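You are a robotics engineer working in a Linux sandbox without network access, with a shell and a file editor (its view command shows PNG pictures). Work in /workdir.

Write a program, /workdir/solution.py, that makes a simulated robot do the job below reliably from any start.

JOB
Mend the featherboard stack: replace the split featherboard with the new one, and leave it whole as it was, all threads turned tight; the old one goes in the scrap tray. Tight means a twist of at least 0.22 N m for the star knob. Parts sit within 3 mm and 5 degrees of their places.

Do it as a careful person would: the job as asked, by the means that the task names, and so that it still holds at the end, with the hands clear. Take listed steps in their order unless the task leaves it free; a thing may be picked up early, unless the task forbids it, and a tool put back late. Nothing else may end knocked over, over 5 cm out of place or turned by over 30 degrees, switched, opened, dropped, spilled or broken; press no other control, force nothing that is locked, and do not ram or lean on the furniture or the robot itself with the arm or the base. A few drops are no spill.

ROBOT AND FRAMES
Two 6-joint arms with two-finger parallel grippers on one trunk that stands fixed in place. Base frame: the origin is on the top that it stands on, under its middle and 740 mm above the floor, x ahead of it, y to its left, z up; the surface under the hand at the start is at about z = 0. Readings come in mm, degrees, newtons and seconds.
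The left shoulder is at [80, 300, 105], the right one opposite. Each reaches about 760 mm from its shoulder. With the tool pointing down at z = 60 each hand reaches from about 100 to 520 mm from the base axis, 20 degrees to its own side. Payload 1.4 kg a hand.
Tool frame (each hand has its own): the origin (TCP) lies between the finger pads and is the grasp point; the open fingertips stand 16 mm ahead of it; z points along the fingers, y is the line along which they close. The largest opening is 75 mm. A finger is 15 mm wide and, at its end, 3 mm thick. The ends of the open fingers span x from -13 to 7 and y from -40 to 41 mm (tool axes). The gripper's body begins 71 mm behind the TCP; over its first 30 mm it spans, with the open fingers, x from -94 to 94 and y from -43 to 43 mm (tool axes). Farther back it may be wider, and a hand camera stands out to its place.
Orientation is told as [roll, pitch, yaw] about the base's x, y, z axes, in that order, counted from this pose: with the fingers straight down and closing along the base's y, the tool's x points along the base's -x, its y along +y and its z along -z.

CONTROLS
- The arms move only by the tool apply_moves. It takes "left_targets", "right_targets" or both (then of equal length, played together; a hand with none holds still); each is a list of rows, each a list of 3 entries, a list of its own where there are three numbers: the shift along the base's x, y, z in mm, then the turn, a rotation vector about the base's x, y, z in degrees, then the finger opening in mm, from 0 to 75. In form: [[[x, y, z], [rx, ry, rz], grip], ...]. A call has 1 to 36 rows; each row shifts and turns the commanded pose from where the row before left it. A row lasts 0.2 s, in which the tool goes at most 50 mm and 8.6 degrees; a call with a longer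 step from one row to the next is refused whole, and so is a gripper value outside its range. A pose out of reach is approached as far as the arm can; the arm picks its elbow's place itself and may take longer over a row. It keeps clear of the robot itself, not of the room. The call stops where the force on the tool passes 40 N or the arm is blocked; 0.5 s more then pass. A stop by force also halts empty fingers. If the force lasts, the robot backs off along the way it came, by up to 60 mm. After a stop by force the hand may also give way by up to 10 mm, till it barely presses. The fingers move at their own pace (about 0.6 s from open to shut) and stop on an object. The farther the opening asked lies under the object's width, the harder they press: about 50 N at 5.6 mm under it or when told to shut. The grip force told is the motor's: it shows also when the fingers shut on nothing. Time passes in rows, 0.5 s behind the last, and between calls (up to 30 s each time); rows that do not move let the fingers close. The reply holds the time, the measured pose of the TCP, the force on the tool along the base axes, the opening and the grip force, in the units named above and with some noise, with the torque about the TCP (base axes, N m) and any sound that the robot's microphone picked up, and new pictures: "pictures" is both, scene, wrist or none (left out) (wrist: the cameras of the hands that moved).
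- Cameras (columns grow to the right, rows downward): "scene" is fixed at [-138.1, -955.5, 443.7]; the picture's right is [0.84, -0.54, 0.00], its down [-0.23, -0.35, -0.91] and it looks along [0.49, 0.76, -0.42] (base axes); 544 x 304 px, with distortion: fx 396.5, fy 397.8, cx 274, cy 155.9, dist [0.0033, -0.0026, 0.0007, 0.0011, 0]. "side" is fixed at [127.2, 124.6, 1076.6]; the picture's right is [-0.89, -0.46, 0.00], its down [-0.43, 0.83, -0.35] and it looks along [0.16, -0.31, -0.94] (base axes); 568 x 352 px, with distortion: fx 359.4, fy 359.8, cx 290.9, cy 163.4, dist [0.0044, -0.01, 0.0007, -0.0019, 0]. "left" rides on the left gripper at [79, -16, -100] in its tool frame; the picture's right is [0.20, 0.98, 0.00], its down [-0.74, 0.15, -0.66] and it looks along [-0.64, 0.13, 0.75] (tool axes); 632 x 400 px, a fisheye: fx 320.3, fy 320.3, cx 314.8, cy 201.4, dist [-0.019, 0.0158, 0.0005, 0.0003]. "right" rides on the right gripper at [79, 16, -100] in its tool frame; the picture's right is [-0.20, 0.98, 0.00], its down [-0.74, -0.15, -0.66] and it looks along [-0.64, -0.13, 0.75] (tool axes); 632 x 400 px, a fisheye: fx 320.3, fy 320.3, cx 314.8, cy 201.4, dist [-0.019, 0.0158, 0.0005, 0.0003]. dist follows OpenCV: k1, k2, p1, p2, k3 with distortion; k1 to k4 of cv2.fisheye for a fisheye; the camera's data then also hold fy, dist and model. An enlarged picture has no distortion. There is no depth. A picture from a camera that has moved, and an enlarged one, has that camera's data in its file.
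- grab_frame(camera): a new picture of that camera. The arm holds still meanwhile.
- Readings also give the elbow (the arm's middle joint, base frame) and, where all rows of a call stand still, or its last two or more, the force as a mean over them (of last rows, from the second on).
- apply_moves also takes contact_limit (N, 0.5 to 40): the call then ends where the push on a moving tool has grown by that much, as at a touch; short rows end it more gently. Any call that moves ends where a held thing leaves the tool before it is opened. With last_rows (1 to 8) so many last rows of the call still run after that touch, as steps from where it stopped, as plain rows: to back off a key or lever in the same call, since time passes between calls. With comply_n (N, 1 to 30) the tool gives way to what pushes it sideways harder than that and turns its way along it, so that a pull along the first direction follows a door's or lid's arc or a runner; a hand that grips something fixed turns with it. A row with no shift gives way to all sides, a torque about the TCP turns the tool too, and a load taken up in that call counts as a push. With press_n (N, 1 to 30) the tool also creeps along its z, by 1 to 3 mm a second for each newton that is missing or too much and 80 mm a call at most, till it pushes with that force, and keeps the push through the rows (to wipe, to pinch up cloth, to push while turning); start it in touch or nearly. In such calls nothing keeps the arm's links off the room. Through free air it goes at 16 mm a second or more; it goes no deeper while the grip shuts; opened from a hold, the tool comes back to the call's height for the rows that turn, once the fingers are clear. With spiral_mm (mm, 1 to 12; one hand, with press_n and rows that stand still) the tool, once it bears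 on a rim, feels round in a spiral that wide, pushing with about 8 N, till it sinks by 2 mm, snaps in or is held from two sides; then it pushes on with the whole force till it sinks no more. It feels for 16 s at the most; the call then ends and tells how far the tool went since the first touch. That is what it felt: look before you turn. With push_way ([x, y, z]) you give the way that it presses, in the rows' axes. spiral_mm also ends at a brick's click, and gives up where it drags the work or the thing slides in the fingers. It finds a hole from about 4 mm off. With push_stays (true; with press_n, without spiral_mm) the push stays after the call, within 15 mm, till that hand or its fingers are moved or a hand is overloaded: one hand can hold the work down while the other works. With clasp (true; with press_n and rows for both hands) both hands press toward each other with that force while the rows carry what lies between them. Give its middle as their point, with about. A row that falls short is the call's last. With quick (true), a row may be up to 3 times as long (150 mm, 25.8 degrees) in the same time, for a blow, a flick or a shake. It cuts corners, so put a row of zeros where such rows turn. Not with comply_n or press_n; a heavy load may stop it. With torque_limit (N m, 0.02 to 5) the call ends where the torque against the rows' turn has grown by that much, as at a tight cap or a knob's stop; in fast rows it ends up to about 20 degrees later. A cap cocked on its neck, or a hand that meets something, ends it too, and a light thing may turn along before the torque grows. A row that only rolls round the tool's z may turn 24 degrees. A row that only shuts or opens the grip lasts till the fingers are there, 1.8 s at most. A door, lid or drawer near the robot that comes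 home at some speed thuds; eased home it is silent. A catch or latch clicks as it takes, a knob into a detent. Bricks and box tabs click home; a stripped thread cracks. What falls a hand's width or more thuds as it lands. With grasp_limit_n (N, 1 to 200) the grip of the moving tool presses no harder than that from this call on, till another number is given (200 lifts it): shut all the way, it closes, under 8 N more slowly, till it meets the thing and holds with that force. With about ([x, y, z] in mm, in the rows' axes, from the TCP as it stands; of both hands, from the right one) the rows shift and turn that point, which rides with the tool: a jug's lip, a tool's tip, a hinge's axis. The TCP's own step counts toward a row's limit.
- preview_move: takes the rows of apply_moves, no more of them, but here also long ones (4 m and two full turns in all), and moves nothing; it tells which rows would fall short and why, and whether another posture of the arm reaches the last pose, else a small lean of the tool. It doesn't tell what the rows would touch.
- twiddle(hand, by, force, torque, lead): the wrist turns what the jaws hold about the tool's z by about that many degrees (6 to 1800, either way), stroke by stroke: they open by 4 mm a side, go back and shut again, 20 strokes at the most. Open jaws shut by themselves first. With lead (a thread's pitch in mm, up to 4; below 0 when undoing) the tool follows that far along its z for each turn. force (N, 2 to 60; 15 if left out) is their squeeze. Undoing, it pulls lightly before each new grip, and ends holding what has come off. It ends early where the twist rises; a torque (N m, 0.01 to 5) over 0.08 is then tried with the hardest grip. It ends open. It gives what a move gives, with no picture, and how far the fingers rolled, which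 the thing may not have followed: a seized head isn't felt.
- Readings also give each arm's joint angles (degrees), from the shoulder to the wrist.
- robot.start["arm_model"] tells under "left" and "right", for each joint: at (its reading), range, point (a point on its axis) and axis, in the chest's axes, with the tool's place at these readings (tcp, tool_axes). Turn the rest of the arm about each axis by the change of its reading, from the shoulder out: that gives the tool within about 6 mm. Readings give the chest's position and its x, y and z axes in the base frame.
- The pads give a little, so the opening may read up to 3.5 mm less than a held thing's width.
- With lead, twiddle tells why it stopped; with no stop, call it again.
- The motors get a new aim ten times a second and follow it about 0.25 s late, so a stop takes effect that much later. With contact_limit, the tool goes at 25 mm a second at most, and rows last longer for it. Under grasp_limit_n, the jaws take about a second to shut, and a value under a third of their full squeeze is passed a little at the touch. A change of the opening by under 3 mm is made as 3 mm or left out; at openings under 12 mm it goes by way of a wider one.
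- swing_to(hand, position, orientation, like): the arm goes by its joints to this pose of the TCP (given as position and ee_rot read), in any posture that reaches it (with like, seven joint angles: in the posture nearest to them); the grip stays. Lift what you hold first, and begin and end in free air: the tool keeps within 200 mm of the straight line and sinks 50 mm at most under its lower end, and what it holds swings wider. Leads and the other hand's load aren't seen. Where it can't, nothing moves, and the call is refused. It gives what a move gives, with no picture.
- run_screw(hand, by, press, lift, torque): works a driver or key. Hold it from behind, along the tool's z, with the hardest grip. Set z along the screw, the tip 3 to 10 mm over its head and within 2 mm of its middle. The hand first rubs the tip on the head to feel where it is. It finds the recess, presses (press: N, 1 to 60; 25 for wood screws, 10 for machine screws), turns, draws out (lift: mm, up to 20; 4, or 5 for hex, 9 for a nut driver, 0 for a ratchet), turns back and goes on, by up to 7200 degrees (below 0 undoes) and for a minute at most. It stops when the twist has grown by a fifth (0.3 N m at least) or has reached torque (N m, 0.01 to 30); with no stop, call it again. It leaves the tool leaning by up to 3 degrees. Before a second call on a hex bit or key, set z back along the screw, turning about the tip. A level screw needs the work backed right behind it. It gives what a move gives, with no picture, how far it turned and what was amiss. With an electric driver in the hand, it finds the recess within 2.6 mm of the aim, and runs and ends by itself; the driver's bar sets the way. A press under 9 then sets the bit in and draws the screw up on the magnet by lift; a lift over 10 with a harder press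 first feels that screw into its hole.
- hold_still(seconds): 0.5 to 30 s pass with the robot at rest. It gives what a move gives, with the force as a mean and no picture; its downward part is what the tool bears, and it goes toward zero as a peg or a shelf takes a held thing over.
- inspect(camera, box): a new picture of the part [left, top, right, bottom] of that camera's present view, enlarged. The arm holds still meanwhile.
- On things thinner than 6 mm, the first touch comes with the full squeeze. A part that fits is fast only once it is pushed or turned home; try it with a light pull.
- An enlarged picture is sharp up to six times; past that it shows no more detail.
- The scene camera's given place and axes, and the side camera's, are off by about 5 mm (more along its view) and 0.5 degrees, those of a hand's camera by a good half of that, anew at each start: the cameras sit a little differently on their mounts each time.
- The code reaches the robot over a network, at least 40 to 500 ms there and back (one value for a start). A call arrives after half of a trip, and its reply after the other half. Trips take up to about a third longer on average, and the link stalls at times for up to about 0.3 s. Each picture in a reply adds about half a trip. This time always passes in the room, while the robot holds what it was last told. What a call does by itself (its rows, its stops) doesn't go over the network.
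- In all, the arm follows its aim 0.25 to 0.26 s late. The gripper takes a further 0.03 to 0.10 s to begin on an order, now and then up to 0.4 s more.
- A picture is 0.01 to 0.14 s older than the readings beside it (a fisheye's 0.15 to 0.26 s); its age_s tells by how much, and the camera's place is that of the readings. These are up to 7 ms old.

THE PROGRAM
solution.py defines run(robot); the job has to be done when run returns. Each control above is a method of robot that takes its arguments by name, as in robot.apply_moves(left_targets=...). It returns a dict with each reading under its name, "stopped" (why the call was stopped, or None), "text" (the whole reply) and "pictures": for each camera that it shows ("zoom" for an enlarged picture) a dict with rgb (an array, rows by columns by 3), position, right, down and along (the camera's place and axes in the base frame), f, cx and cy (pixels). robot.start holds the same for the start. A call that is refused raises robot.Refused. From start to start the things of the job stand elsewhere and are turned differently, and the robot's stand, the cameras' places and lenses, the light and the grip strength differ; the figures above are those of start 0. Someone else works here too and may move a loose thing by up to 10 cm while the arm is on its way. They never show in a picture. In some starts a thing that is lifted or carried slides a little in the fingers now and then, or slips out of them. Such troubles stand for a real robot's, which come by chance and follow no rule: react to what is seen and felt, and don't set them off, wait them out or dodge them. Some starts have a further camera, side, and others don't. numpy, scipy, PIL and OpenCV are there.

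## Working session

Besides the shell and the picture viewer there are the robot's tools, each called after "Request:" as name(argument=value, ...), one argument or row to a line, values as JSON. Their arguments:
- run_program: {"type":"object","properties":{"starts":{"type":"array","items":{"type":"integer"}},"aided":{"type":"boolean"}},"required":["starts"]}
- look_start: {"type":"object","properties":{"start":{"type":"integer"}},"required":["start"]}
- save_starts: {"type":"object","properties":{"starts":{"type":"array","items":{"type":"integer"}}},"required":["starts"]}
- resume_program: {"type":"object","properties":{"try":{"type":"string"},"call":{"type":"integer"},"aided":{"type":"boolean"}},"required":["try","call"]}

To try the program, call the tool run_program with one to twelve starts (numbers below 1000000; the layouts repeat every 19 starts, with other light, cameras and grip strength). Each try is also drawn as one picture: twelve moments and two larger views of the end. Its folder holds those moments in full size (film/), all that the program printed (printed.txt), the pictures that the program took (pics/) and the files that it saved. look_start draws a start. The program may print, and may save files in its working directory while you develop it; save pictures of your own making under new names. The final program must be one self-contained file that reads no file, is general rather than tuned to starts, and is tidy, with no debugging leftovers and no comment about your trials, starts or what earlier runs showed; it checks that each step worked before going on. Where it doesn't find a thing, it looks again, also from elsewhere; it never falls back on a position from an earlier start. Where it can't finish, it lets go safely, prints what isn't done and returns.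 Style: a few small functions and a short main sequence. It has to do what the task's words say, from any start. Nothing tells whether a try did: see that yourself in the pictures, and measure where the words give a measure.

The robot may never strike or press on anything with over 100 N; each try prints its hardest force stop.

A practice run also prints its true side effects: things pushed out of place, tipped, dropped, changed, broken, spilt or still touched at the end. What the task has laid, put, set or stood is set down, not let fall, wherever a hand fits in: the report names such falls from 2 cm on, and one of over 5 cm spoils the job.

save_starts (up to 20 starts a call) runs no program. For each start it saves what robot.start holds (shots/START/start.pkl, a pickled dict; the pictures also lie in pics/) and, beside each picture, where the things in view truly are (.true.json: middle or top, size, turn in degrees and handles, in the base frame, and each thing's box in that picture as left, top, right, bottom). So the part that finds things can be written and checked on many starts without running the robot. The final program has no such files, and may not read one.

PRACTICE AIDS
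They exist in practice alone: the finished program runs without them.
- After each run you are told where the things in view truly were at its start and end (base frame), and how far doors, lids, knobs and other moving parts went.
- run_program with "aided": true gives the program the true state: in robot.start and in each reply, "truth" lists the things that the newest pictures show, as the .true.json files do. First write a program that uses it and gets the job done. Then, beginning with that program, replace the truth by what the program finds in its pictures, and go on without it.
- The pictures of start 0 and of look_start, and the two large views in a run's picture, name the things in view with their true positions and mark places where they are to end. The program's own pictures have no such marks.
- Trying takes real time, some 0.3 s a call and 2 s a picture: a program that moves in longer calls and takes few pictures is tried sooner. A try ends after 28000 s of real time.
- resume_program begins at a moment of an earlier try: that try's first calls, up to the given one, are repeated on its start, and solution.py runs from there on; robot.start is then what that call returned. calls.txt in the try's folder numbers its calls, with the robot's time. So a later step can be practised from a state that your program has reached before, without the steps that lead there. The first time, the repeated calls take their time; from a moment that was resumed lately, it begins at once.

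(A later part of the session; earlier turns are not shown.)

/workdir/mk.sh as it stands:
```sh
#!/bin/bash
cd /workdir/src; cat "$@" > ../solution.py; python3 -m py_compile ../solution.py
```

```bash
cd /workdir; cat src/b_find.py
```

```text
# ---------------------------------------------------------------- the things of the job

Grasp = namedtuple('Grasp', 'T width opening cost')
UPRIGHT = np.array([0, 0, 1.0])
FEET = 118  # how far ahead the robot's feet and its mast take up the table


class Part(Thing):
    """A thing that is handled: its seat on the stack, and the ways in which the jaws can take it.

    The jaws close along one of its axes in closings.  The usual grasp comes from straight above and ends with
    the fingertips so far over its underside.  It is stood upright by way of its first few rests, the stages."""

    def __init__(self, name, solids, seat, tips, closings, stages, heart=None, slack=SEATED, **looks):
        super().__init__(name, solids, pose(seat), slack, **looks)
        self.seat = self.home = pose(seat)
        self.stages, self.heart = self.rests[:stages], self.middle if heart is None else np.array(heart)
        self.closings = [side * np.array(closing, float) for closing in closings for side in (1, -1)]
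        self.usual = [grasp for closing in self.closings if closing[2] == 0
                      for grasp in self.grasps(closing, -UPRIGHT, self.heart * (1, 1, 0) + tips * UPRIGHT, 0)]
        self.width = self.usual[0].width

    def grasps(self, closing, approach, tips, cost):
        T = pose(tips - TIP * approach, axes=np.c_[np.cross(closing, approach), closing, approach])
        width = round(np.ptp(self.corners @ closing))
        return [Grasp(T, width, min(width + 18, OPEN), cost), Grasp(T, width, width + 9, cost + 8)]

    def all_grasps(self):
        """Grasps from all round each closing axis, at several depths and places along the part."""
        for closing in self.closings:
            first, depths = (-UPRIGHT, (8, 5, 2, -1)) if closing[2] == 0 else (np.array([1, 0, 0]), (0, -10, -18))
            for approach in [turn(angle * closing) @ first for angle in range(0, 360, 15)]:
                for along, depth in product((0, -18, 18, -35, 35) if self.high[1] > 50 else (0,), depths):
                    tips = self.heart + (0, along, 0) + depth * approach
                    pads = tips - 3 * approach
                    if ((self.low < pads) & (pads < self.high)).all() and ((tips - self.corners) @ approach).max() < 68:
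                        yield from self.grasps(closing, approach, tips, abs(along) / 3 + 3 * min(max(5 - depth, 0), 8))


def board(name, colour, height):
    return Part(name, board_shape(colour), (0, 0, height), 2.3, [(1, 0, 0), (0, 0, 1)], 3,
                ups=[(0, 0, 1), (0, -1, 0), (0, 0, -1), (0, 1, 0), (1, 0, 0), (-1, 0, 0)])


def strip(name, size, colour, height, tips):
    return Part(name, strip_shape(*size, colour), (0, 0, height), tips, [(1, 0, 0)], 1,
                ups=[(0, 0, 1), (1, 0, 0), (0, 1, 0)], twins=[(0, 0, 0), *180 * np.eye(3)])


class Knob(Part):
    """A star knob, with its seat on the stud at y."""

    def __init__(self, y):
        super().__init__('star knob', knob_shape(), (0, y, 60), 6.5, circle(1, 12)[:6], 3, (0, 0, 20), THREADED,
                         ups=[turn((0, tilt, 0)) @ UPRIGHT for tilt in (0, 105, 180, 57, 90)],
                         twins=[(0, 0, yaw) for yaw in range(0, 360, 60)])


class Bench:
    """Both arms and all that is known to stand on the table."""

    def __init__(self, robot):
        self.worker, self.helper = Arm(robot, 'right'), Arm(robot, 'left')
        self.station = Thing('station', station_shape(), np.eye(4))
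        self.tray = Thing('scrap tray', tray_shape())
        self.split = board('split featherboard', 'old', 6)
        self.new = board('new featherboard', 'wood', 6)
        self.spacer = strip('spacer', (36, 116, 18), 'blue', 20, 3)
        self.red = board('red featherboard', 'red', 38)
        self.bar = strip('clamp bar', (24, 112, 8), 'metal', 52, 1.5)
        self.knobs = [Knob(y) for y in STUDS]
        self.new.T = None
        self.parts = [self.split, self.new, self.spacer, self.red, self.bar, *self.knobs]
        self.things = [self.station, self.tray, *self.parts]

    def arms(self):
        return [arm for arm in (self.helper, self.worker) if arm.awake]

    def standing(self, but=None):
        return [thing for thing in self.things if thing.T is not None and thing.holder is None and thing is not but]

    def held(self, arm):
        return [thing for thing in self.things if thing.holder is arm]

    def screens(self, arm, thing):
        """All that may hide the thing from the arm's camera."""
        return [other for other in self.standing() + self.held(arm) if other is not thing] + [arm.hand()]

    def look(self, arm, box=CLOSE_UP):
        """Take a picture and correct the arm and the things that it shows."""
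        view = arm.picture(box)
        things = self.standing() + self.held(arm)
        before = [thing.T for thing in things]
        fit(arm, view, things, [arm.hand()])
        for thing, T in zip(things, before):
            if not thing.seen():
                thing.T = T
            if thing.edges >= 30:
                thing.missed = thing.match < 0.42
        return view


# ---------------------------------------------------------------- ways and places

def bodies(things):
    return [carry(thing.T, solid.corners) for thing in things for solid in thing.solids]


class Relief:
    """The heights of convex bodies over the table, with their outlines widened by a margin."""

    CORNER, SIZE = np.array([-400, -700]), np.array([700, 1600])

    def __init__(self, bodies, margin=0):
        self.heights = np.zeros(self.SIZE[::-1], np.float32)
        for corners in sorted(bodies, key=lambda corners: corners[:, 2].max()):
            outline, top = cv2.convexHull(self.cells(corners)), float(corners[:, 2].max())
            if top > 1:
                cv2.fillConvexPoly(self.heights, outline, top)
                cv2.polylines(self.heights, [outline], True, top, max(2 * margin, 1))

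    def cells(self, points):
        return np.clip(np.rint(points[..., :2] - self.CORNER), 0, self.SIZE - 1).astype(np.int32)

    def above(self, points):
        """How high each point lies over what is under it."""
        cells = self.cells(points)
        return points[..., 2] - self.heights[cells[..., 1], cells[..., 0]]


def aloft(bench, arm, way):
    """For each of these hand poses, the least height at which the hand and its load pass over all other things."""
    ground = Relief(bodies(bench.standing()), 20)
    points = np.vstack([hand_points(round(max(arm.width, arm.grip)))] + [carry(t.T, t.points) for t in bench.held(arm)])
    return [T[2, 3] + 11 - min(ground.above(carry(T, points)).min(), carry(T, points)[:, 2].min() - 32) for T in way]


def travel(bench, arm, target):
    """Bring the hand to the target, on a way as low as the things in between allow."""
    a, b = arm.spelt(arm.pose(arm.aim)), arm.spelt(target)
    count = int(max(norm((b - a)[:2]) / 24, np.abs(b - a)[3:].sum() / 7.5)) + 1
    way = [hand_pose(c[:3], *c[3:]) for c in np.linspace(a, b, count + 1)]
    heights = np.maximum(maximum_filter1d(aloft(bench, arm, way), 3), min(a[2], b[2]))
    arm.go(*[at_height(T, z) for T, z in zip(way, heights)], target)


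def reach(arm, H):
    """The arm's room for a hand at H and on the way there."""
    return min(arm.room(T) for T in (H, backed(H, 42), raised(H, 45)))


def lean(H):
    """The angle between the fingers and straight down."""
    return 180 - tilt_of(H)


def suits(rest, G, opening, least=1.0):
    """Tell whether a hand that holds a part at G keeps off the table when the part is at this rest."""
    return lean(rest @ G) < 62 and carry(rest @ G, hand_points(opening))[:, 2].min() > least


def best_grasp(bench, arm, part, grasps):
    """Of these grasps the one that is most upright, easiest on the joints and clearest of other things; or None."""
    grounds = [Relief(bodies(bench.standing(part)), margin) for margin in (1, 3, 5, 8)]
    best, least = None, np.inf
    for cost, grasp in sorted(((g.cost + lean(part.T @ g.T) / 2, g) for g in grasps), key=lambda entry: entry[0]):
        H = part.T @ grasp.T
        if cost < least and lean(H) < 62:
            hand = np.vstack([carry(backed(H, by), hand_points(grasp.opening)) for by in (0, 20, 42)])
            tight = sum(ground.above(hand).min() < 0.5 for ground in grounds)
            room = reach(arm, H) if tight < len(grounds) and cost + 12 * tight < least else 0
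            cost += 12 * tight + max(15 - room, 0)
            if room > 2 and cost < least:
                best, least = grasp, cost
    return best


def lane(part, T):
    """The stretch of table over which the part is carried between the stack and a pose."""
    return np.vstack([carry(pose(P[:3, 3] * (1, 1, 0), yaw_of(P)), part.corners) for P in (part.seat, T)])


def free_place(bench, arm, part, G, stage, near, lanes=()):
    """The nearest pose at which the arm can put down the part, held at G, for the working arm to go on with it."""
    rest, others = part.stages[stage], bodies(bench.standing(part))
    ground = Relief(others + [block(-25, FENCE, -90, 90, 0, 9, 'table').corners], 26)
    ways, close = Relief(lanes, 8), Relief(others, 6)
    onward = part.usual if stage == 0 else sorted(
        (g for g in part.all_grasps() if suits(part.stages[stage - 1], g.T, g.opening) and lean(rest @ g.T) < 62),
        key=lambda g: g.cost + lean(rest @ g.T) / 2)[:8]
    spots = np.array(list(product(range(-200, 61, 10), range(-400, 401, 10), [0])))
    spots = spots[(ground.above(spots) > -1) & (ways.above(spots) > -1) & (carry(inv(arm.base), spots)[:, 0] > 185)
                  & (norm(spots[:, :2] - arm.foot(), axis=1) < 400) & (norm(spots[:, :2] - bench.worker.foot(), axis=1) < 400)]
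    yaws = np.arange(0, 360, 30)
    turns = np.abs(wrap(yaws + hand_angles(rest @ G)[0] - hand_angles(part.place() @ G)[0]))
    for k in np.argsort(norm(spots[:, :2] - near[:2, 3], axis=1)[:, None] + turns / 2, axis=None):
        T = pose(spots[k // len(yaws)], yaws[k % len(yaws)]) @ rest
        points = carry(T, part.points)
        if (min(ground.above(points).min(), ways.above(points).min()) > -1
                and close.above(carry(T @ G, hand_points(min(part.width + 18, OPEN)))).min() > -4
                and reach(arm, T @ G) > 6 and any(reach(bench.worker, T @ g.T) > 6 for g in onward)):
            return T
    return None


def plan_parking(bench, parts):
    """Give each of these parts of the stack a place on the table, such that none will be carried over another."""
    lanes, places = [lane(bench.split, bench.tray.T), lane(bench.new, bench.new.T)], [part.T for part in parts]
    for part in parts:
        grasp = max(part.usual, key=lambda g: bench.worker.room(part.seat @ g.T))
        home = free_place(bench, bench.worker, part, grasp.T, 0, part.seat, lanes)
        if home is not None:
            part.T = part.home = home
            lanes.append(lane(part, home))
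    for part, T in zip(parts, places):
        part.T = T


def vantage(arm, bearing, radius, height=135):
    """A hand pose from which to look down; the bearing counts from straight ahead toward the other arm."""
    yaw = yaw_of(arm.base) + (bearing if arm.side == 'right' else -bearing)
    return hand_pose(carry(pose((*arm.foot(), height), yaw), (radius, 0, 0)), yaw)


def vantages(arm):
    return [vantage(arm, bearing, radius) for bearing in (10, -15, 35, -40, 55) for radius in (270, 170, 350)]


def viewpoints(bench, arm, points, height):
    """Two hand poses at a height, turned well apart, from which the camera sees the most of these points."""
    def worth(H):
        hand = Thing('hand', arm.hand().solids, H)
        shown = visible(arm.lens, H @ arm.mount, points, bench.standing() + [hand]).mean()
        return shown - abs(arm.spelt(H)[3] - arm.spelt(arm.pose())[3]) / 1000

    middle = pose(points.mean(0))
    bearing, radius = arm.bearing(middle), np.clip(norm(middle[:2, 3] - arm.foot()), 165, 400)
    spots = carry(pose((*arm.foot(), height), bearing), np.r_[circle(0, 1), circle(30, 4)] + (radius, 0, 0))
    poses = [hand_pose(spot, bearing + yaw) for spot in spots for yaw in range(-105, 106, 35)]
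    poses = sorted((H for H in poses if arm.room(H) > 2), key=worth, reverse=True)
    return poses[:1] + [H for H in poses if abs(wrap(yaw_of(H) - yaw_of(poses[0]))) > 60][:1]


# ---------------------------------------------------------------- finding things

def visible(view, camera, points, screens):
    P = carry(inv(camera), points)
    free = view.shows(P)
    scene = [(solid, inv(camera) @ thing.place()) for thing in screens for solid in thing.solids]
    free[free] = cast(scene, unit(P[free]))[0] > norm(P[free], axis=1) - 3
    return free


def tint(colours):
    """Colours on a scale on which light and shade count for little."""
    logs = np.log(np.asarray(colours, np.float32) + 15)
    return logs - 0.7 * logs.mean(-1, keepdims=True)


def blurred(image, *widths):
    return sum(cv2.GaussianBlur(image, (0, 0), width) * width for width in widths)


class Clues:
    """What each pixel of a fisheye picture says for a thing: its colour, and edges that nothing known explains."""

    def __init__(self, view, arm, thing, screens, limit=FENCE + 20):
        self.view, self.camera, self.thing = view, arm.camera(), thing
        self.points, self.normals = skin(thing.corners, 100)
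        image = cv2.resize(view.image, None, fx=0.5, fy=0.5, interpolation=cv2.INTER_AREA)
        self.shape = image.shape[:2]
        rays = view.rays(np.indices(self.shape)[::-1].reshape(2, -1).T * 2 + 0.5)
        scene = [(solid, inv(self.camera) @ other.place()) for other in screens for solid in other.solids]
        self.depth, hit, _ = cast(scene, rays)
        self.rays = rays @ self.camera[:3, :3].T
        spots = carry(self.camera, rays * np.minimum(self.depth, self.camera[2, 3] / np.maximum(-self.rays[:, 2], 0.01))[:, None])
        hand = np.array([solid.colour == 'finger' for solid, _ in scene] + [False])[hit].reshape(self.shape)
        near = (view.shows(100 * rays) & (self.rays[:, 2] < -0.5) & ~maximum_filter(hand, 5).ravel()
                & (spots[:, 0] < limit) & (carry(inv(arm.base), spots)[:, 0] > FEET))
        bare = near & (hit < 0)

        colours = tint(image).reshape(-1, 3)
        plain = bare & (self.rays[:, 2] < -0.7) & (norm(colours - tint(COLOURS['table']), axis=1) < 0.5)
        if plain.any():
            colours += tint(COLOURS['table']) - np.median(colours[plain], axis=0)
        known = tint([COLOURS[solid.colour] for solid, _ in scene] + [COLOURS['table']])[hit]
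        step = tint(COLOURS[thing.colour]) - known
        size = norm(step, axis=1) + 1e-6
        share = ((colours - known) * step).sum(1) / size ** 2
        astray = norm(colours - known - share[:, None] * step, axis=1) / size
        sheen = 0.25 * (thing.colour == 'metal') * (hit >= 0)  # gloss makes any surface look a little like metal
        fill = np.clip(3 * (share - astray - sheen) - 1, -1, 1) * np.clip(size / 0.3, 0, 1) ** 2 * np.where(astray > 0.7, 0.4, 1)
        self.fill = blurred((fill * near).reshape(self.shape), 1).ravel()
        self.seeds = self.fill > 0.3
        self.grain = None
        if thing.colour == 'metal':  # bright metal has the table's colour
            self.grain = grain(image, (bare | self.seeds).reshape(self.shape)).ravel()
            self.seeds |= np.abs(self.grain) > 0.6

    def cells(self, pixels):
        return np.ravel_multi_index(np.rint(pixels / 2 - 0.25).astype(int).T[::-1], self.shape, mode='clip')

    def score(self, R, t):
        """For poses given as rotations and shifts: about the share of the thing's outline that the picture bears out."""
        R, t = R.transpose(0, 2, 1) @ self.camera[:3, :3], (t[:, None] - self.camera[:3, 3]) @ self.camera[:3, :3]
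        P = (self.points @ R + t).reshape(-1, 3)
        k = self.cells(self.view.project(P))
        area = np.abs(((self.normals @ R).reshape(-1, 3) * unit(P)).sum(1))
        score = 2 * (self.fill[k] * area * (norm(P, axis=1) < self.depth[k] + 6)).reshape(len(R), -1).mean(1)
        if self.grain is not None:
            solid = self.thing.solids[0]
            a, b = (self.view.project((points[::3] @ R + t).reshape(-1, 3)) for points in (solid.points, solid.points + solid.ways))
            score += (self.grain[self.cells(a)] * (unit(b - a) @ (1, -1j)) ** 2).real.reshape(len(R), -1).mean(1)
        return score

    def climb(self, score, rest=None, ground=None):
        """Poses that score well, the best first: at a given rest, or tumbled anyhow onto the ground."""
        def dropped(R, t):
            if ground:
                t[:, 2] -= ground.above(np.r_[self.points, self.thing.corners[::3]] @ R.transpose(0, 2, 1) + t[:, None]).min(1)
            return R, t

        if self.seeds.sum() < 20:
            return []
        count, kept, brood, axes = (8000, 80, 20, (1, 1, 1)) if ground else (3000, 40, 12, (0, 0, 1))
        R = Rotation.from_quat(RANDOM.normal(size=(count, 4)) * (*axes, 1)).as_matrix() @ (np.eye(3) if ground else rest[:3, :3])
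        offset = np.einsum('nij,nj->ni', R, RANDOM.choice(self.points, count))
        level = -(self.points @ R[:, 2].T).min(0) if ground else rest[2, 3]
        k = RANDOM.choice(np.flatnonzero(self.seeds), count)
        distance = np.minimum((level + offset[:, 2] - self.camera[2, 3]) / self.rays[k, 2], self.depth[k] if ground else np.inf)
        R, t = dropped(R, self.camera[:3, 3] + self.rays[k] * distance[:, None] - offset)
        best = np.argsort(-score(R, t))[:kept]
        for spread in np.geomspace(12, 1, 10):
            steps = RANDOM.normal(size=(kept * brood, 2, 3)) * [(1, 1, 0), axes] * spread
            steps[::brood] = 0
            R, t = R[best].repeat(brood, 0), t[best].repeat(brood, 0)
            turned = Rotation.from_rotvec(1.3 * steps[:, 1], degrees=True).as_matrix() @ R
            R, t = dropped(turned, t + steps[:, 0] + (R - turned) @ self.thing.middle)
            scores = score(R, t)
            best = scores.reshape(kept, brood).argmax(1) + np.arange(kept) * brood
        return [(scores[k], pose(t[k], axes=R[k])) for k in best[np.argsort(-scores[best])] if scores[k] > 0.12]


def grain(image, free):
    """The sharp edges in the free part of a picture, as complex numbers with twice the angle of their direction."""
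    light = np.log(image.mean(2) + 15)
    light -= cv2.GaussianBlur(light, (0, 0), 2)
    way = cv2.Scharr(light, -1, 0, 1) / 32 - 1j * cv2.Scharr(light, -1, 1, 0) / 32
    way = way ** 2 / (np.abs(way) ** 2 + max(5 * np.median(np.abs(way[free])), 0.012) ** 2)
    way *= cv2.erode(free.astype(np.uint8), np.ones((7, 7)))
    return (blurred(way.real, 1, 3) + 1j * blurred(way.imag, 1, 3)) / 2


def twin_near(thing, T, near):
    """Of the poses in which the thing looks as it does at T, the one that is most upright and least turned from near."""
    return max((T @ twin for twin in thing.twins), key=lambda T: 3 * T[2, 2] + (T[:3, :3] * near[:3, :3]).sum())


def distinct(thing, guesses, count):
    """The first few of these poses that differ from one another."""
    kept = []
    for score, T in guesses:
        if len(kept) < count and all(np.abs(gap(T @ twin, other)).max() > 20 for _, other in kept for twin in thing.twins):
            kept.append((score, T))
    return kept


def guesses(bench, arm, view, thing):
    """Poses at which the picture may show a loose thing, each with its slack; the likeliest first."""
    clues = Clues(view, arm, thing, bench.screens(arm, thing))
    found = [(*guess, ABOUT_LEVEL) for rest in thing.rests for guess in distinct(thing, clues.climb(clues.score, rest), 2)]
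    if thing in bench.parts:
        ground = Relief([corners for corners in bodies(bench.standing(thing)) if np.ptp(corners[:, 0]) > 10])
        found += [(*guess, ASKEW) for guess in distinct(thing, clues.climb(clues.score, ground=ground), 5)]
    found = sorted((guess for guess in found if guess[1][0, 3] < FENCE), key=lambda guess: -guess[0])
    return [(T, slack) for score, T, slack in found if score > 0.5 * found[0][0]]


def come_to_rest(bench, thing):
    """Lay a loose thing flat if it nearly lies so; else tell how much it speaks against its pose that it should fall."""
    others = bodies(bench.standing(thing))
    ground = Relief(others)
    rest, T = max(product(thing.rests, thing.T @ np.array(thing.twins)), key=lambda pair: pair[0][2, :3] @ pair[1][2, :3])
    lean = np.degrees(np.cross(T[:3, :3] @ rest[2, :3], UPRIGHT))
    T = nudge(np.r_[0, 0, 0, lean], thing.centre()) @ T
    flat = at_height(T, rest[2, 3])
    if norm(lean) < 7 and abs(T[2, 3] - rest[2, 3]) < 5.5 and (ground.above(carry(flat, thing.points)) < -1.5).mean() < 0.02:
        thing.lay(flat, LYING)
        return 0
    thing.slack, points = ASKEW, carry(thing.T, thing.points)
    beside = Relief(others, 3).above(points)
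    return 0.05 + 0.15 * (not -5 < thing.bottom() or ground.above(points).min() > 3) + 0.15 * (np.maximum(beside, beside - points[:, 2] + 4).min() > 3)


def identify(bench, arm, view, thing, tries):
    """Fit the thing to the picture from each of these poses and slacks; keep the best fit if it is a sure one."""
    screens, error, doubt = bench.screens(arm, thing), arm.error, arm.doubt
    best, most = (0.0, 0, thing.T, thing.slack, error, doubt), 0.52
    for thing.T, thing.slack in tries:
        arm.error = error.copy()
        for _ in range(2):
            arm.doubt = doubt
            fit(arm, view, [thing], screens)
        if thing.match > 0.6 and thing.edges > min(thing.size / 2, 60):
            whole = thing.holder or visible(view, arm.camera(), carry(thing.T, thing.corners), screens).mean() > 0.6
            merit = thing.match - (come_to_rest(bench, thing) if thing.slack[0] > 2 and not thing.holder else 0)
            if whole and merit > most:
                best, most = (thing.match, thing.edges, thing.T, thing.slack, arm.error, arm.doubt), merit
    thing.match, thing.edges, thing.T, thing.slack, arm.error, arm.doubt = best
    return thing.seen()


def search(bench, arm, thing, near):
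    """Look for a thing from one place after another, first round a pose, and look closely at what may be it."""
    thing.lay(None, LYING)
    around = at_height(near, 15)[:3, 3] + circle(60, 12)
    for place in viewpoints(bench, arm, around, 140) + sorted(vantages(arm), key=lambda place: apart(place, near)):
        travel(bench, arm, place)
        view = bench.look(arm, None)
        tries = guesses(bench, arm, view, thing)
        if identify(bench, arm, view, thing, tries):
            tries = [(thing.T, ASKEW)]
        for T, _ in tries[:1]:
            thing.T, corners = None, carry(T, thing.corners)
            for closer in viewpoints(bench, arm, corners, max(corners[:, 2].max() + 65, 100, 0.7 * thing.size)):
                travel(bench, arm, closer)
                view = bench.look(arm, None)
                if identify(bench, arm, view, thing, [(T, ASKEW)] + guesses(bench, arm, view, thing)):
                    thing.T = twin_near(thing, thing.T, near)
                    return True
    return False


def find(bench, thing, near):
    """Find a thing that lies loose, with the other arm if the working arm does not see it."""
    if search(bench, bench.worker, thing, near):
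        return
    call_helper(bench)
    found = search(bench, bench.helper, thing, near)
    retire(bench, bench.helper)
    if not found:
        raise Trouble(f'the {thing.name} is nowhere to be seen')


def retire(bench, arm):
    travel(bench, arm, vantage(arm, -5, 200))


def wake(arm):
    """Raise the hand and learn how its camera sits, with the bare table behind the fingers."""
    arm.awake = True
    arm.go(at_height(arm.pose(), 132))
    for bearing in (0, 30, -30):
        arm.go(vantage(arm, bearing, 130, 128))
        if arm.find_mount():
            return
    raise Trouble(f'the {arm.side} camera does not show the fingers')


def call_helper(bench):
    retire(bench, bench.worker)
    if not bench.helper.awake:
        bench.helper.base = bench.worker.base
        wake(bench.helper)


def lock_on(bench, arm):
    """Tie the arm to the station's frame, if its camera shows the stack from where it is."""
    view, read, doubt = arm.picture(None), arm.camera(), arm.doubt
    marks = [Thing(t.name, t.solids, t.T) for t in (bench.station, bench.split, bench.spacer, bench.red, bench.bar)]

    def matches():
        arm.error = np.zeros(9)
        for _ in range(3):
            arm.doubt = doubt
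            fit(arm, view, marks, [arm.hand(), *bench.knobs])
        return sum(t.match * t.edges for t in marks) > 0.6 * max(sum(t.edges for t in marks), 400)

    def score(R, t):
        return sum(c.score(R, t + R @ (c.thing.seat - bench.red.seat)[:3, 3]) for c in clues)

    clues = [Clues(view, arm, part, [arm.hand()], np.inf) for part in (bench.red, bench.spacer, *bench.knobs)]
    for c in clues:
        c.fill = np.clip(c.fill, -0.15, 0.3 if c.thing in bench.knobs else 1)  # the parts hide one another
    for _, T in distinct(bench.red, clues[0].climb(score, bench.red.seat), 8):
        arm.base = bench.red.seat @ inv(T)
        if matches():
            base = arm.camera() @ inv(read)
            arm.base = pose((*base[:2, 3], 0), yaw_of(base))
            if matches():
                arm.doubt = 4 * arm.doubt
                return True
    arm.base, arm.error, arm.doubt = np.eye(4), np.zeros(9), doubt
    return False


def survey(bench):
    """Find the stack, learn the arm's errors on it, and find the tray and the new featherboard."""
    arm = bench.worker
    wake(arm)
    for place in vantages(arm):
        arm.go(place)
        if lock_on(bench, arm):
            break
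    else:
        raise Trouble('the stack is nowhere to be seen')
    for side in (-1, 1):
        travel(bench, arm, hand_pose((0, 45 * side, 125), 60 * side))
        bench.look(arm, None)
        bench.look(arm)
    find(bench, bench.tray, vantage(arm, -30, 350))
    find(bench, bench.new, vantage(arm, 45, 330))
```

```bash
cd /workdir; cat src/c_job.py
```

```text
# ---------------------------------------------------------------- handling

SLIDING = np.array([1, 1, 2, 1.5, 1, 0.7])  # the slack of a part anywhere on the studs


def expect(bench, arm, thing):
    bench.look(arm)
    if not thing.seen():
        raise Trouble(f'the {thing.name} is not where it should be')


def holds(arm):
    return arm.grip == 0 and arm.width > 3


def expect_grip(arm, part):
    if not -7 < arm.width - part.width < 4:
        raise Trouble(f'the jaws missed the {part.name}')


def hold(arm, part, grasps):
    """Note the part as held in the nearest of these grasps; the jaws have centred it and squared it up."""
    T, spins = inv(arm.pose()) @ part.T, isinstance(part, Knob)
    ideal = min((inv(grasp.T) for grasp in grasps), key=lambda ideal: norm(gap(T, ideal)[3:]))
    part.T = nudge(gap(T, ideal) * (1, 0, 1, 0, 1, spins), ideal[:3, 3]) @ ideal
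    part.slack, part.holder = HELD + (0, 0, 0, 0, 0, 4 * spins), arm


def watch(bench, arm, part):
    """Look with a part in the hand, and find it anew between the fingers if it has slid."""
    if not holds(arm):
        raise Trouble(f'the {part.name} slipped out')
    before, slack = part.T, part.slack
    view = bench.look(arm)
    if not part.seen() or norm(gap(part.T, before)[:3]) > 1.5:
        turns = [(0, 0, 0), (0, 8, 0), (0, -8, 0)] + [(0, 0, 20), (0, 0, -20)] * isinstance(part, Knob)
        identify(bench, arm, view, part, [(nudge(np.r_[0, 0, 0, a], carry(before, part.heart)) @ before, ASKEW) for a in turns])
        part.slack = slack


def let_go(arm, part, T, slack):
    """Ease off, open the jaws and draw back from the part."""
    here = arm.pose()
    part.lay(T, slack)
    arm.play(arm.rows([here], 6) + arm.rest() + arm.rest(part.width + 16))
    arm.go(backed(here, 35), speed=12)


def lift(bench, arm, part):
    """Raise the gripped part straight up till it is clear of all round it."""
    start = arm.pose()
    top = at_height(start, max(start[2, 3], *aloft(bench, arm, [start])))
    arm.play(arm.rows([top], 8) + arm.rest())
    if top[2, 3] - arm.pose()[2, 3] > 14 and holds(arm):
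        let_go(arm, part, part.place(), ASKEW)
        raise Trouble(f'the {part.name} is caught on something')
    watch(bench, arm, part)


def pick(bench, arm, part, grasp):
    """Close in on the part step by step, looking each time; then take it and lift it."""
    part.width = grasp.width
    arm.rest(grasp.opening)
    travel(bench, arm, backed(part.T @ grasp.T, 42))
    for distance in (24, 8):
        expect(bench, arm, part)
        arm.settle(backed(part.T @ grasp.T, distance), 1.0, 4)
    expect(bench, arm, part)
    arm.play(arm.rows([part.T @ grasp.T], 4) + arm.rest() + arm.rest(0))
    expect_grip(arm, part)
    hold(arm, part, [grasp])
    lift(bench, arm, part)


def set_down(bench, arm, part, T):
    """Lower the held part toward a pose till it bears, let go of it and see how it lies."""
    watch(bench, arm, part)
    arm.go(raised(T, 16) @ inv(part.T), speed=10)
    arm.play(arm.rows([raised(T, -5) @ inv(part.T)], 4) + arm.rest())
    if not holds(arm):
        raise Trouble(f'the {part.name} slipped out')
    let_go(arm, part, pose(gap(part.place(), T)[:3] * (1, 1, 0)) @ T, LYING)
    bench.look(arm)
    if not part.seen():
        locate(bench, part, part.T)


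def park(bench, arm, part, near=None):
    """Put the held part down on a free spot, as nearly upright as the grasp allows."""
    for stage, rest in enumerate(part.stages):
        if suits(rest, inv(part.T), min(part.width + 16, OPEN), -3):
            T = free_place(bench, arm, part, inv(part.T), stage, part.home if near is None else near)
            if T is not None:
                travel(bench, arm, raised(T, 25) @ inv(part.T))
                return set_down(bench, arm, part, T)
    raise Trouble(f'there is no room on the table for the {part.name}')


def scrap(bench, arm, part):
    """Lay the held part in the middle of the tray."""
    def middle():
        ways = [bench.tray.T @ pose((0, 0, TRAY_FLOOR), yaw) @ pose((-part.middle[0], 0, 0)) for yaw in (0, 180)]
        return max(ways, key=lambda T: min(reach(arm, T @ inv(part.T)), 12) - abs(wrap(yaw_of(T) - yaw_of(part.place()))) / 90)

    travel(bench, arm, raised(middle(), 38) @ inv(part.T))
    bench.look(arm, None)
    if not bench.tray.seen():
        find(bench, bench.tray, bench.tray.T)
    travel(bench, arm, raised(middle(), 38) @ inv(part.T))
    set_down(bench, arm, part, middle())


def slip_over(bench, arm, part, goal):
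    """Bring the held part's holes over the tips of the studs, trying round about where it bears on them."""
    travel(bench, arm, at_height(goal, STUD_TOP + 10) @ inv(part.T))
    watch(bench, arm, part)
    for k, offset in enumerate(np.r_[circle(0, 2), circle(1.5, 6), circle(0, 1), circle(3, 10)]):
        over = pose(offset) @ at_height(goal, STUD_TOP)
        arm.go(raised(over, 5) @ inv(part.T), speed=8)
        if k % 2 == 0:
            watch(bench, arm, part)
        arm.settle(raised(over, 3) @ inv(part.T), 0.7, 4)
        arm.push(raised(over, -8) @ inv(part.T), speed=3)
        if not holds(arm):
            raise Trouble(f'the {part.name} slipped out')
        if part.place()[2, 3] < STUD_TOP - 3.5:
            return
    raise Trouble(f'the {part.name} does not go over the studs')


def on_studs(bench, arm, view, part, heights):
    """Tell whether the picture shows the part on the studs at about one of these heights; note if it is on its seat."""
    yaws, slack = ((0, 20, -20), THREADED) if isinstance(part, Knob) else ((0,), SLIDING)
    if not identify(bench, arm, view, part, [(at_height(part.seat, z) @ pose(yaw=a), slack) for z in heights for a in yaws]):
        return False
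    if slack is SLIDING:
        holes = carry(inv(part.seat) @ part.T, [(0, y, 0) for y in STUDS]) - [(0, y, 0) for y in STUDS]
        part.lay(*((part.seat, SEATED) if np.abs(holes).max() < 2.4 else (part.T, LYING)))
    return True


def stack(bench, arm, part):
    """Lead the held part down the studs, stir it past their shoulders and press it on its seat."""
    slip_over(bench, arm, part, part.seat)
    shoulders = at_height(part.seat, SHOULDER - 6) @ inv(part.T)
    stirred = [pose(offset) @ shoulders for offset in circle(5, 8)]
    arm.push(shoulders, *stirred, stirred[0], shoulders)
    for press in (5, 12):
        arm.push(raised(part.seat, -press) @ inv(part.T))
        if part.place()[2, 3] < part.seat[2, 3] + 2:
            break
    let_go(arm, part, part.seat, SEATED)
    if not on_studs(bench, arm, bench.look(arm), part, [part.seat[2, 3]]):
        raise Trouble(f'the {part.name} is not on its seat')


# ---------------------------------------------------------------- the knobs

PITCH = 1.25
TIGHT = 0.55  # N m as read, which leaves a margin for the wrist's own friction


def turn_rows(arm, knob, yaw, rise=0.0, spin=8):
    """Rows that turn the jaws about the knob's stud to a yaw, counted from the arm's bearing."""
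    level = knob.T[2, 3] + knob.usual[0].T[2, 3] + rise
    return arm.rows([hand_pose((*knob.seat[:2, 3], level), arm.bearing(knob.seat) + yaw)], 25, spin) + arm.rest()


def grip_knob(arm, knob, yaw):
    arm.play(turn_rows(arm, knob, yaw, spin=16), quick=True)
    arm.learn_aim()
    arm.play(turn_rows(arm, knob, yaw) + arm.rest(0))
    expect_grip(arm, knob)


def hover_over(bench, arm, knob, yaw):
    knob.width = knob.usual[0].width
    arm.rest(knob.width + 18)
    travel(bench, arm, hand_pose(knob.T[:3, 3] + (0, 0, 55), arm.bearing(knob.seat) + yaw))
    bench.look(arm)


def comes_off(arm, knob, yaw):
    """Pull lightly at the gripped knob; if it rises, note it as held."""
    level = arm.pose()[2, 3]
    arm.play(turn_rows(arm, knob, yaw, 11))
    if arm.pose()[2, 3] < level + 5.5:
        return False
    knob.T = raised(knob.T, arm.pose()[2, 3] - level)
    hold(arm, knob, knob.usual)
    return True


def unscrew(bench, arm, knob):
    """Undo a knob by half turns till a light pull lifts it."""
    hover_over(bench, arm, knob, -90)
    for _ in range(30):
        grip_knob(arm, knob, -90)
        knob.T = at_height(knob.T, min(knob.T[2, 3] + PITCH / 2, STUD_TOP - 6))
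        arm.play(turn_rows(arm, knob, 90, spin=16), quick=True)
        if comes_off(arm, knob, 90):
            return lift(bench, arm, knob)
        arm.play(turn_rows(arm, knob, 90) + arm.rest(knob.width + 18))
    raise Trouble('a star knob does not come off')


def tighten(arm, knob):
    """Turn the gripped knob on in small steps, as far as the wrist can; tell whether it has come tight."""
    yaw = wrap(hand_angles(arm.pose())[0] - arm.bearing(knob.seat))
    while arm.twist < TIGHT and yaw > -86:
        yaw -= 4
        arm.play(turn_rows(arm, knob, yaw))
    return arm.twist >= TIGHT


def run_down(bench, arm, knob):
    """Turn the gripped knob on by half turns till it is tight, and see how far down it is."""
    for stroke in range(30):
        arm.play(turn_rows(arm, knob, 90, -4))
        arm.play(turn_rows(arm, knob, -90, -4), torque_limit=0.2)
        if tighten(arm, knob):
            break
        if stroke == 2 and comes_off(arm, knob, -90):
            raise Trouble('a star knob has not taken its thread')
        knob.T = at_height(knob.T, np.clip(knob.T[2, 3] - PITCH / 2, knob.seat[2, 3], STUD_TOP - 7))
        arm.play(turn_rows(arm, knob, -90) + arm.rest(knob.width + 18))
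        grip_knob(arm, knob, 90)
    else:
        raise Trouble('a star knob does not come tight')
    let_go(arm, knob, knob.T, THREADED)
    if not on_studs(bench, arm, bench.look(arm), knob, [knob.seat[2, 3]]) or knob.T[2, 3] > knob.seat[2, 3] + 4:
        raise Trouble('a star knob is not down on its seat')
    knob.slack = SEATED


def screw_on(bench, arm, knob):
    """Set the held knob on its stud and run it down."""
    goal = knob.seat @ pose(yaw=arm.bearing(knob.seat) + 90 - hand_angles(inv(knob.T))[0])
    slip_over(bench, arm, knob, goal)
    knob.lay(at_height(goal, arm.pose()[2, 3] - knob.usual[0].T[2, 3]), THREADED)
    run_down(bench, arm, knob)


def retighten(bench, arm, knob):
    hover_over(bench, arm, knob, 90)
    grip_knob(arm, knob, 90)
    run_down(bench, arm, knob)


# ---------------------------------------------------------------- parts that lie badly

def regrasp(bench, arm, part):
    """Take the part in any way that there is, and put it down more upright or more in the open."""
    for stage, rest in enumerate(part.stages):
        grasp = best_grasp(bench, arm, part, [g for g in part.all_grasps() if suits(rest, g.T, g.opening)])
        if grasp and free_place(bench, arm, part, grasp.T, stage, part.T) is not None:
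            near = part.T
            pick(bench, arm, part, grasp)
            park(bench, arm, part, near)
            return True
    return False


def drag(bench, arm, part):
    """Press the shut fingertips on the part and draw it into the open; this topples one that stands on edge."""
    top = pose(carry(part.T, part.heart) + 200 * UPRIGHT, axes=DOWN)
    top = top @ pose(cast([(solid, inv(top) @ part.T) for solid in part.solids], UPRIGHT[None])[0] * UPRIGHT)
    hands = [backed(hand_pose(top[:3, 3], yaw, pitch), TIP + 2) for yaw in range(0, 360, 30) for pitch in (0, 25, -25)]
    touch = best_grasp(bench, arm, part, [Grasp(inv(part.T) @ H, 0, 0, 0) for H in hands])
    if touch is None:
        raise Trouble(f'the {part.name} is out of reach')

    def worth(step):
        points = carry(part.T, part.points)
        blocked = sum((ground.above(points + share * step) < -1).mean() for ground in grounds for share in (0.3, 1))
        off_reach = abs(norm((top[:3, 3] + step)[:2] - arm.foot()) - 270)
        return abs(step @ part.T[:3, 2]) / 40 - 2 * blocked - off_reach / 150 + RANDOM.normal(0, 0.1)

    grounds = [Relief(bodies(bench.standing(part)), margin) for margin in (0, 15)]
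    arm.rest(0)
    travel(bench, arm, raised(part.T @ touch.T, 25))
    expect(bench, arm, part)
    H = raised(part.T @ touch.T, -8)
    step = pose(max(circle(35, 12), key=worth))
    arm.play(arm.rows([H, step @ H, step @ raised(H, 40)], 5) + arm.rest(30))
    locate(bench, part, step @ part.T)


def hand_over(bench, part):
    """Have the other arm bring the part nearer."""
    helper, near = bench.helper, part.T
    call_helper(bench)
    if not search(bench, helper, part, near):
        raise Trouble(f'the {helper.side} arm does not see the {part.name}')
    if not regrasp(bench, helper, part):
        drag(bench, helper, part)
    retire(bench, helper)
    find(bench, part, part.T)


def take(bench, part):
    """Get the part into the working hand in a usual grasp: off its thread, or from however it lies."""
    arm = bench.worker
    if part.slack is THREADED:
        return unscrew(bench, arm, part)
    for _ in range(5):
        grasp = tilt_of(part.T) < 15 and best_grasp(bench, arm, part, part.usual)
        if grasp:
            return pick(bench, arm, part, grasp)
        if norm(part.T[:2, 3] - arm.foot()) > 400 and carry(inv(arm.base), part.T[:3, 3])[1] > -60:
            hand_over(bench, part)
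        elif not regrasp(bench, arm, part):
            drag(bench, arm, part)
    raise Trouble(f'the {part.name} cannot be taken up')


def locate(bench, part, near):
    """Find a part that may have gone astray, and then any other that was seen to be off its place."""
    arm = bench.worker
    part.lay(None, LYING)
    if bench.helper.awake:
        retire(bench, bench.helper)
    if apart(near, part.seat) < 40:
        travel(bench, arm, hand_pose((*part.seat[:2, 3], 125), arm.bearing(part.seat) + 70))
        on_studs(bench, arm, bench.look(arm), part, np.linspace(part.seat[2, 3], STUD_TOP, 5))
    if part.T is None:
        find(bench, part, near)
    for thing in bench.standing(part):
        if thing.missed and (thing.slack is LYING or thing.slack is ASKEW):
            find(bench, thing, thing.T)


def back_off(arm):
    """Open the jaws a little and draw the hand out of whatever it has got into."""
    here = arm.pose()
    arm.play(arm.rows([here]) + arm.rest(max(arm.width + 10, 30)))
    if here[2, 3] < 120:
        arm.play(arm.rows([backed(here, 25)], 8) + arm.rest())
        arm.go(at_height(arm.pose(), max(arm.pose()[2, 3], 110)), speed=12)


def recover(bench, part, near):
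    """After a mishap, put down what is still held, or else get the hands clear and find out where the part is."""
    arm = part.holder
    if arm and holds(arm):
        lift(bench, arm, part)
        return park(bench, arm, part)
    part.lay(None, LYING)
    for arm in bench.arms():
        back_off(arm)
    locate(bench, part, near)


# ---------------------------------------------------------------- the job

def aside(bench, part):
    clear = Relief(bodies(bench.standing(part)), 16).above(carry(part.T, part.points)).min() > -1
    return part.slack is LYING and part.bottom() < 4 and clear


def scrapped(bench, part):
    return (np.abs(carry(inv(bench.tray.T) @ part.T, part.corners)) < (60, 98, 25)).all()


def seated(bench, part):
    return part.slack is SEATED


def move(bench, part, deliver, done):
    """Take a part and deliver it, starting over from where it is after each mishap."""
    near, lost = part.home, part.T is None
    for _ in range(12):
        try:
            if lost:
                recover(bench, part, near)
            if not done(bench, part):
                near = part.T
                take(bench, part)
                deliver(bench, bench.worker, part)
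            if done(bench, part):
                return
            lost = False
        except Trouble as trouble:
            print(f'Trying again: {trouble}.')
            near, lost = near if part.T is None else part.place(), True
    raise Trouble(f'the {part.name} could not be put in its place')


def take_apart(bench, parts):
    """Undo the knobs and lay them and these parts on the table, from the top down."""
    for knob in bench.knobs:
        knob.slack = THREADED
    for part in bench.knobs + parts[::-1]:
        move(bench, part, park, aside)
        checkpoint(bench, part.name)


def build_up(bench, parts):
    """Stack these parts and tighten both knobs; tell whether the stack is as low as it was."""
    for part in parts:
        move(bench, part, stack, seated)
        checkpoint(bench, part.name)
    for knob in bench.knobs:
        move(bench, knob, screw_on, seated)
        checkpoint(bench, 'knob')
    retighten(bench, bench.worker, bench.knobs[0])
    return all(knob.T[2, 3] < knob.seat[2, 3] + 1.3 for knob in bench.knobs)


def mend(bench):
    upper = [bench.spacer, bench.red, bench.bar]
    survey(bench)
    plan_parking(bench, upper + bench.knobs[::-1])
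    checkpoint(bench, 'survey')
    take_apart(bench, upper)
    move(bench, bench.split, scrap, scrapped)
    checkpoint(bench, 'apart')
    if not build_up(bench, [bench.new] + upper):
        take_apart(bench, upper)
        if not build_up(bench, upper):
            raise Trouble('the knobs are tight, but stand higher than before')


def clear_hands(bench):
    """Set down whatever is still held, right where it is, and move the hands away."""
    for arm in bench.arms():
        for part in bench.held(arm):
            drop = Relief(bodies(bench.standing())).above(carry(part.place(), part.points)).min()
            arm.play(arm.rows([raised(arm.pose(), -drop - 3)], 4) + arm.rest())
            part.lay(part.place(), ASKEW)
        with suppress(Trouble):
            back_off(arm)
            retire(bench, arm)


def run(robot):
    bench = Bench(robot)
    try:
        mend(bench)
        print('The stack is mended and the split featherboard is in the scrap tray.')
    except Trouble as trouble:
        print(f'Not done: {trouble}.')
        for part in bench.parts:
            if part.T is None or not (scrapped if part is bench.split and bench.tray.T is not None else seated)(bench, part):
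                print(f'The {part.name} is not in its place.')
    clear_hands(bench)
```

```bash
cd /workdir; cat src/z_dbg.py
```

```text
# ======== development hooks
import pickle, os, sys, traceback, time as _time
_N = [0]
_LOG = []
_OUT = open('dbg.txt', 'w')
_SPY = [None]
def _p(*a):
    print(*a, file=_OUT, flush=True)
def _draw(arm, view, things, screens):
    e = Edges(view, arm.camera(), things, screens)
    im = np.ascontiguousarray(view.image[..., ::-1]).astype(np.uint8)
    if len(e.P):
        r, v = e.offsets(3)
        for i, u in enumerate(e.pixel):
            c = (255, 128, 0) if e.crease[i] else (0, 255, 0) if v[i] > .35 and abs(r[i]) < 1.6 else (255, 0, 255) if v[i] > .35 else (0, 255, 255)
            cv2.circle(im, tuple(np.int32(u * 16)), 11, c, -1, cv2.LINE_AA, 4)
    return im
_SHORT = {'station': 'st', 'scrap tray': 'tray', 'split featherboard': 'old', 'new featherboard': 'new', 'red featherboard': 'red', 'clamp bar': 'bar', 'star knob': 'knob', 'spacer': 'sp'}
def _v(x):
    return '(' + ' '.join(f'{a:.1f}' for a in x) + ')'
import warnings; warnings.filterwarnings('ignore', message='Gimbal')
def _six(T):
    return _v(np.r_[T[:3, 3], Rotation.from_matrix(T[:3, :3]).as_euler('xyz', degrees=True)])
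def _state(bench, arm):
    return dict(error=arm.error.copy(), doubt=arm.doubt.copy(), mount=arm.mount.copy(), base=arm.base.copy(), joints=arm.joints.copy(), width=arm.width, side=arm.side,
                things=[(None if t.T is None else t.T.copy(), t.slack, t.holder and t.holder.side) for t in bench.things])
_look = Bench.look
def _blook(self, arm, box=CLOSE_UP):
    before = arm.pose(); things = self.standing() + self.held(arm); Ts = [t.T for t in things]; pre = _state(self, arm)
    view = _look(self, arm, box)
    _N[0] += 1
    _p(f'  look {_N[0]} c{_SPY[0].n}', arm.side[0], _v(np.r_[arm.pose()[:3, 3], hand_angles(arm.pose())]), 'moved', _v(gap(arm.pose(), before)[:3]),
       ' '.join(f'[{"*" if t.holder else ""}{_SHORT[t.name]} {t.match:.2f}/{t.edges}' + (' ' + _v(gap(t.T, T)[[0, 1, 2, 5]]) if np.abs(gap(t.T, T)).max() > 1 else '') + ']' for t, T in zip(things, Ts) if t.edges >= 15))
    cv2.imwrite(f'look{_N[0]:03d}.jpg', _draw(arm, view, things, [arm.hand()]), [cv2.IMWRITE_JPEG_QUALITY, 85])
    _LOG.append(('fit', dict(n=_N[0], pic=view.call, pre=pre, post=_state(self, arm))))
    return view
Bench.look = _blook
_identify = identify
def identify(bench, arm, view, thing, poses, *a, **k):
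    before = thing.T
    r = _identify(bench, arm, view, thing, poses, *a, **k)
    _p('  identify', thing.name, len(poses), r, f'{thing.match:.2f}/{thing.edges}', _six(thing.place()) if thing.T is not None else None, _v(gap(thing.T, before)) if before is not None and thing.T is not None else '', 'ASKEW' * (thing.slack is ASKEW))
    if r: cv2.imwrite(f'look{_N[0]:03d}i.jpg', _draw(arm, view, [thing], bench.screens(arm, thing)), [cv2.IMWRITE_JPEG_QUALITY, 85])
    return r
def _trace(name):
    f = globals().get(name)
    if f is None: return
    def g(*a, **k):
        parts = [x for x in a if isinstance(x, Thing)]
        _p(f'> {name}', *[t.name + ' ' + (_six(t.place()) if t.T is not None else '') for t in parts], f'c{_SPY[0].n} t{_SPY[0].t}')
        try:
            r = f(*a, **k)
        except Trouble as e:
            _p(f'! {name}: {e}'); raise
        if name in ('slip_over', 'locate', 'find', 'set_down', 'regrasp'): _p(f'< {name}', *[_six(t.place()) for t in parts if t.T is not None], f'c{_SPY[0].n}')
        return r
    globals()[name] = g
for _n in 'survey find locate pick park scrap stack slip_over unscrew screw_on retighten on_studs recover call_helper set_down regrasp drag hand_over take_apart clear_hands'.split(): _trace(_n)
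_tighten = tighten
def tighten(arm, knob):
    r = _tighten(arm, knob)
    if r or arm.twist > .15: _p('  tighten', r, arm.twist, f'z {knob.T[2, 3]:.1f}', f'c{_SPY[0].n}')
    return r
_vinit = View.__init__
def _vi(self, picture):
    _vinit(self, picture); self.call = picture.get('call')
View.__init__ = _vi
class _Spy:
    def __init__(self, robot):
        self._r = robot; self.start = robot.start; self.Refused = robot.Refused; self.n = 0; self.t = 0; self.truth = {}
    def __getattr__(self, name):
        def call(**kw):
            r = getattr(self._r, name)(**kw); self.n += 1; self.t = r.get('time', self.t)
            for p in r.get('pictures', {}).values(): p['call'] = self.n
            _LOG.append((name, kw, r))
            if r.get('stopped') and 'torque grew' not in r['stopped']: _p(f'  call {self.n} {name} STOPPED:', r['stopped'])
            for line in r.get('text', '').split('\n'):
                if 'sound' in line or 'hear' in line or 'short' in line: _p(f'  call {self.n}', line)
            return r
        return call
_run = run
def run(robot):
    np.set_printoptions(suppress=True, linewidth=220)
    _LOG.append(('start', {}, robot.start)); pickle.dump(robot.start, open('start.pkl', 'wb'))
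    _SPY[0] = _Spy(robot)
    try:
        _run(_SPY[0])
    except Trouble as e:
        print('TROUBLE', e); _p(traceback.format_exc())
    finally:
        pickle.dump(_LOG, open('log.pkl', 'wb'))
_SLACKS = ['FIXED', 'SEATED', 'THREADED', 'LYING', 'ASKEW']
def checkpoint(bench, tag):
    spy = _SPY[0]
    state = dict(arms={a.side: {k: v for k, v in a.__dict__.items() if k not in ('robot', 'reply', 'lens')} for a in (bench.worker, bench.helper)}, homes=[p.home for p in bench.parts],
                 things=[(t.T, next((n for n in _SLACKS if globals()[n] is t.slack), t.slack), t.holder and t.holder.side) for t in bench.things])
    pickle.dump(state, open(f'state{spy.n}.pkl', 'wb')); _p('CHECKPOINT', tag, spy.n)
def restore(robot, run, n):
    state = pickle.load(open(f'/workdir/runs/{run}/state{n}.pkl', 'rb'))
    first = pickle.load(open(f'/workdir/runs/{run}/start.pkl', 'rb'))
    now = robot.start; robot.start = first
    pickle.dump(first, open('start.pkl', 'wb'))
    bench = Bench(robot); arms = {a.side: a for a in (bench.worker, bench.helper)}
    for a in arms.values(): a.__dict__.update(state['arms'][a.side])
    for t, (T, slack, side) in zip(bench.things, state['things']): t.T, t.slack, t.holder = T, globals()[slack] if isinstance(slack, str) else slack, side and arms[side]
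    for p, h in zip(bench.parts, state['homes']): p.home = h
    return bench
```

```bash
cd /workdir; ./mk.sh a_core.py b_find.py c_job.py z_dbg.py; ls runs | tail -12; df -h /workdir | tail -1; du -sh runs
```

```text
021_start21
021_start22
021_start23
021_start24
021_start25
021_start26
022_start19
023_start19
024_start1
024_start15
024_start24
024_start25
/dev/vda        252G  6.0G   76G   8% /
4.3G	runs
```

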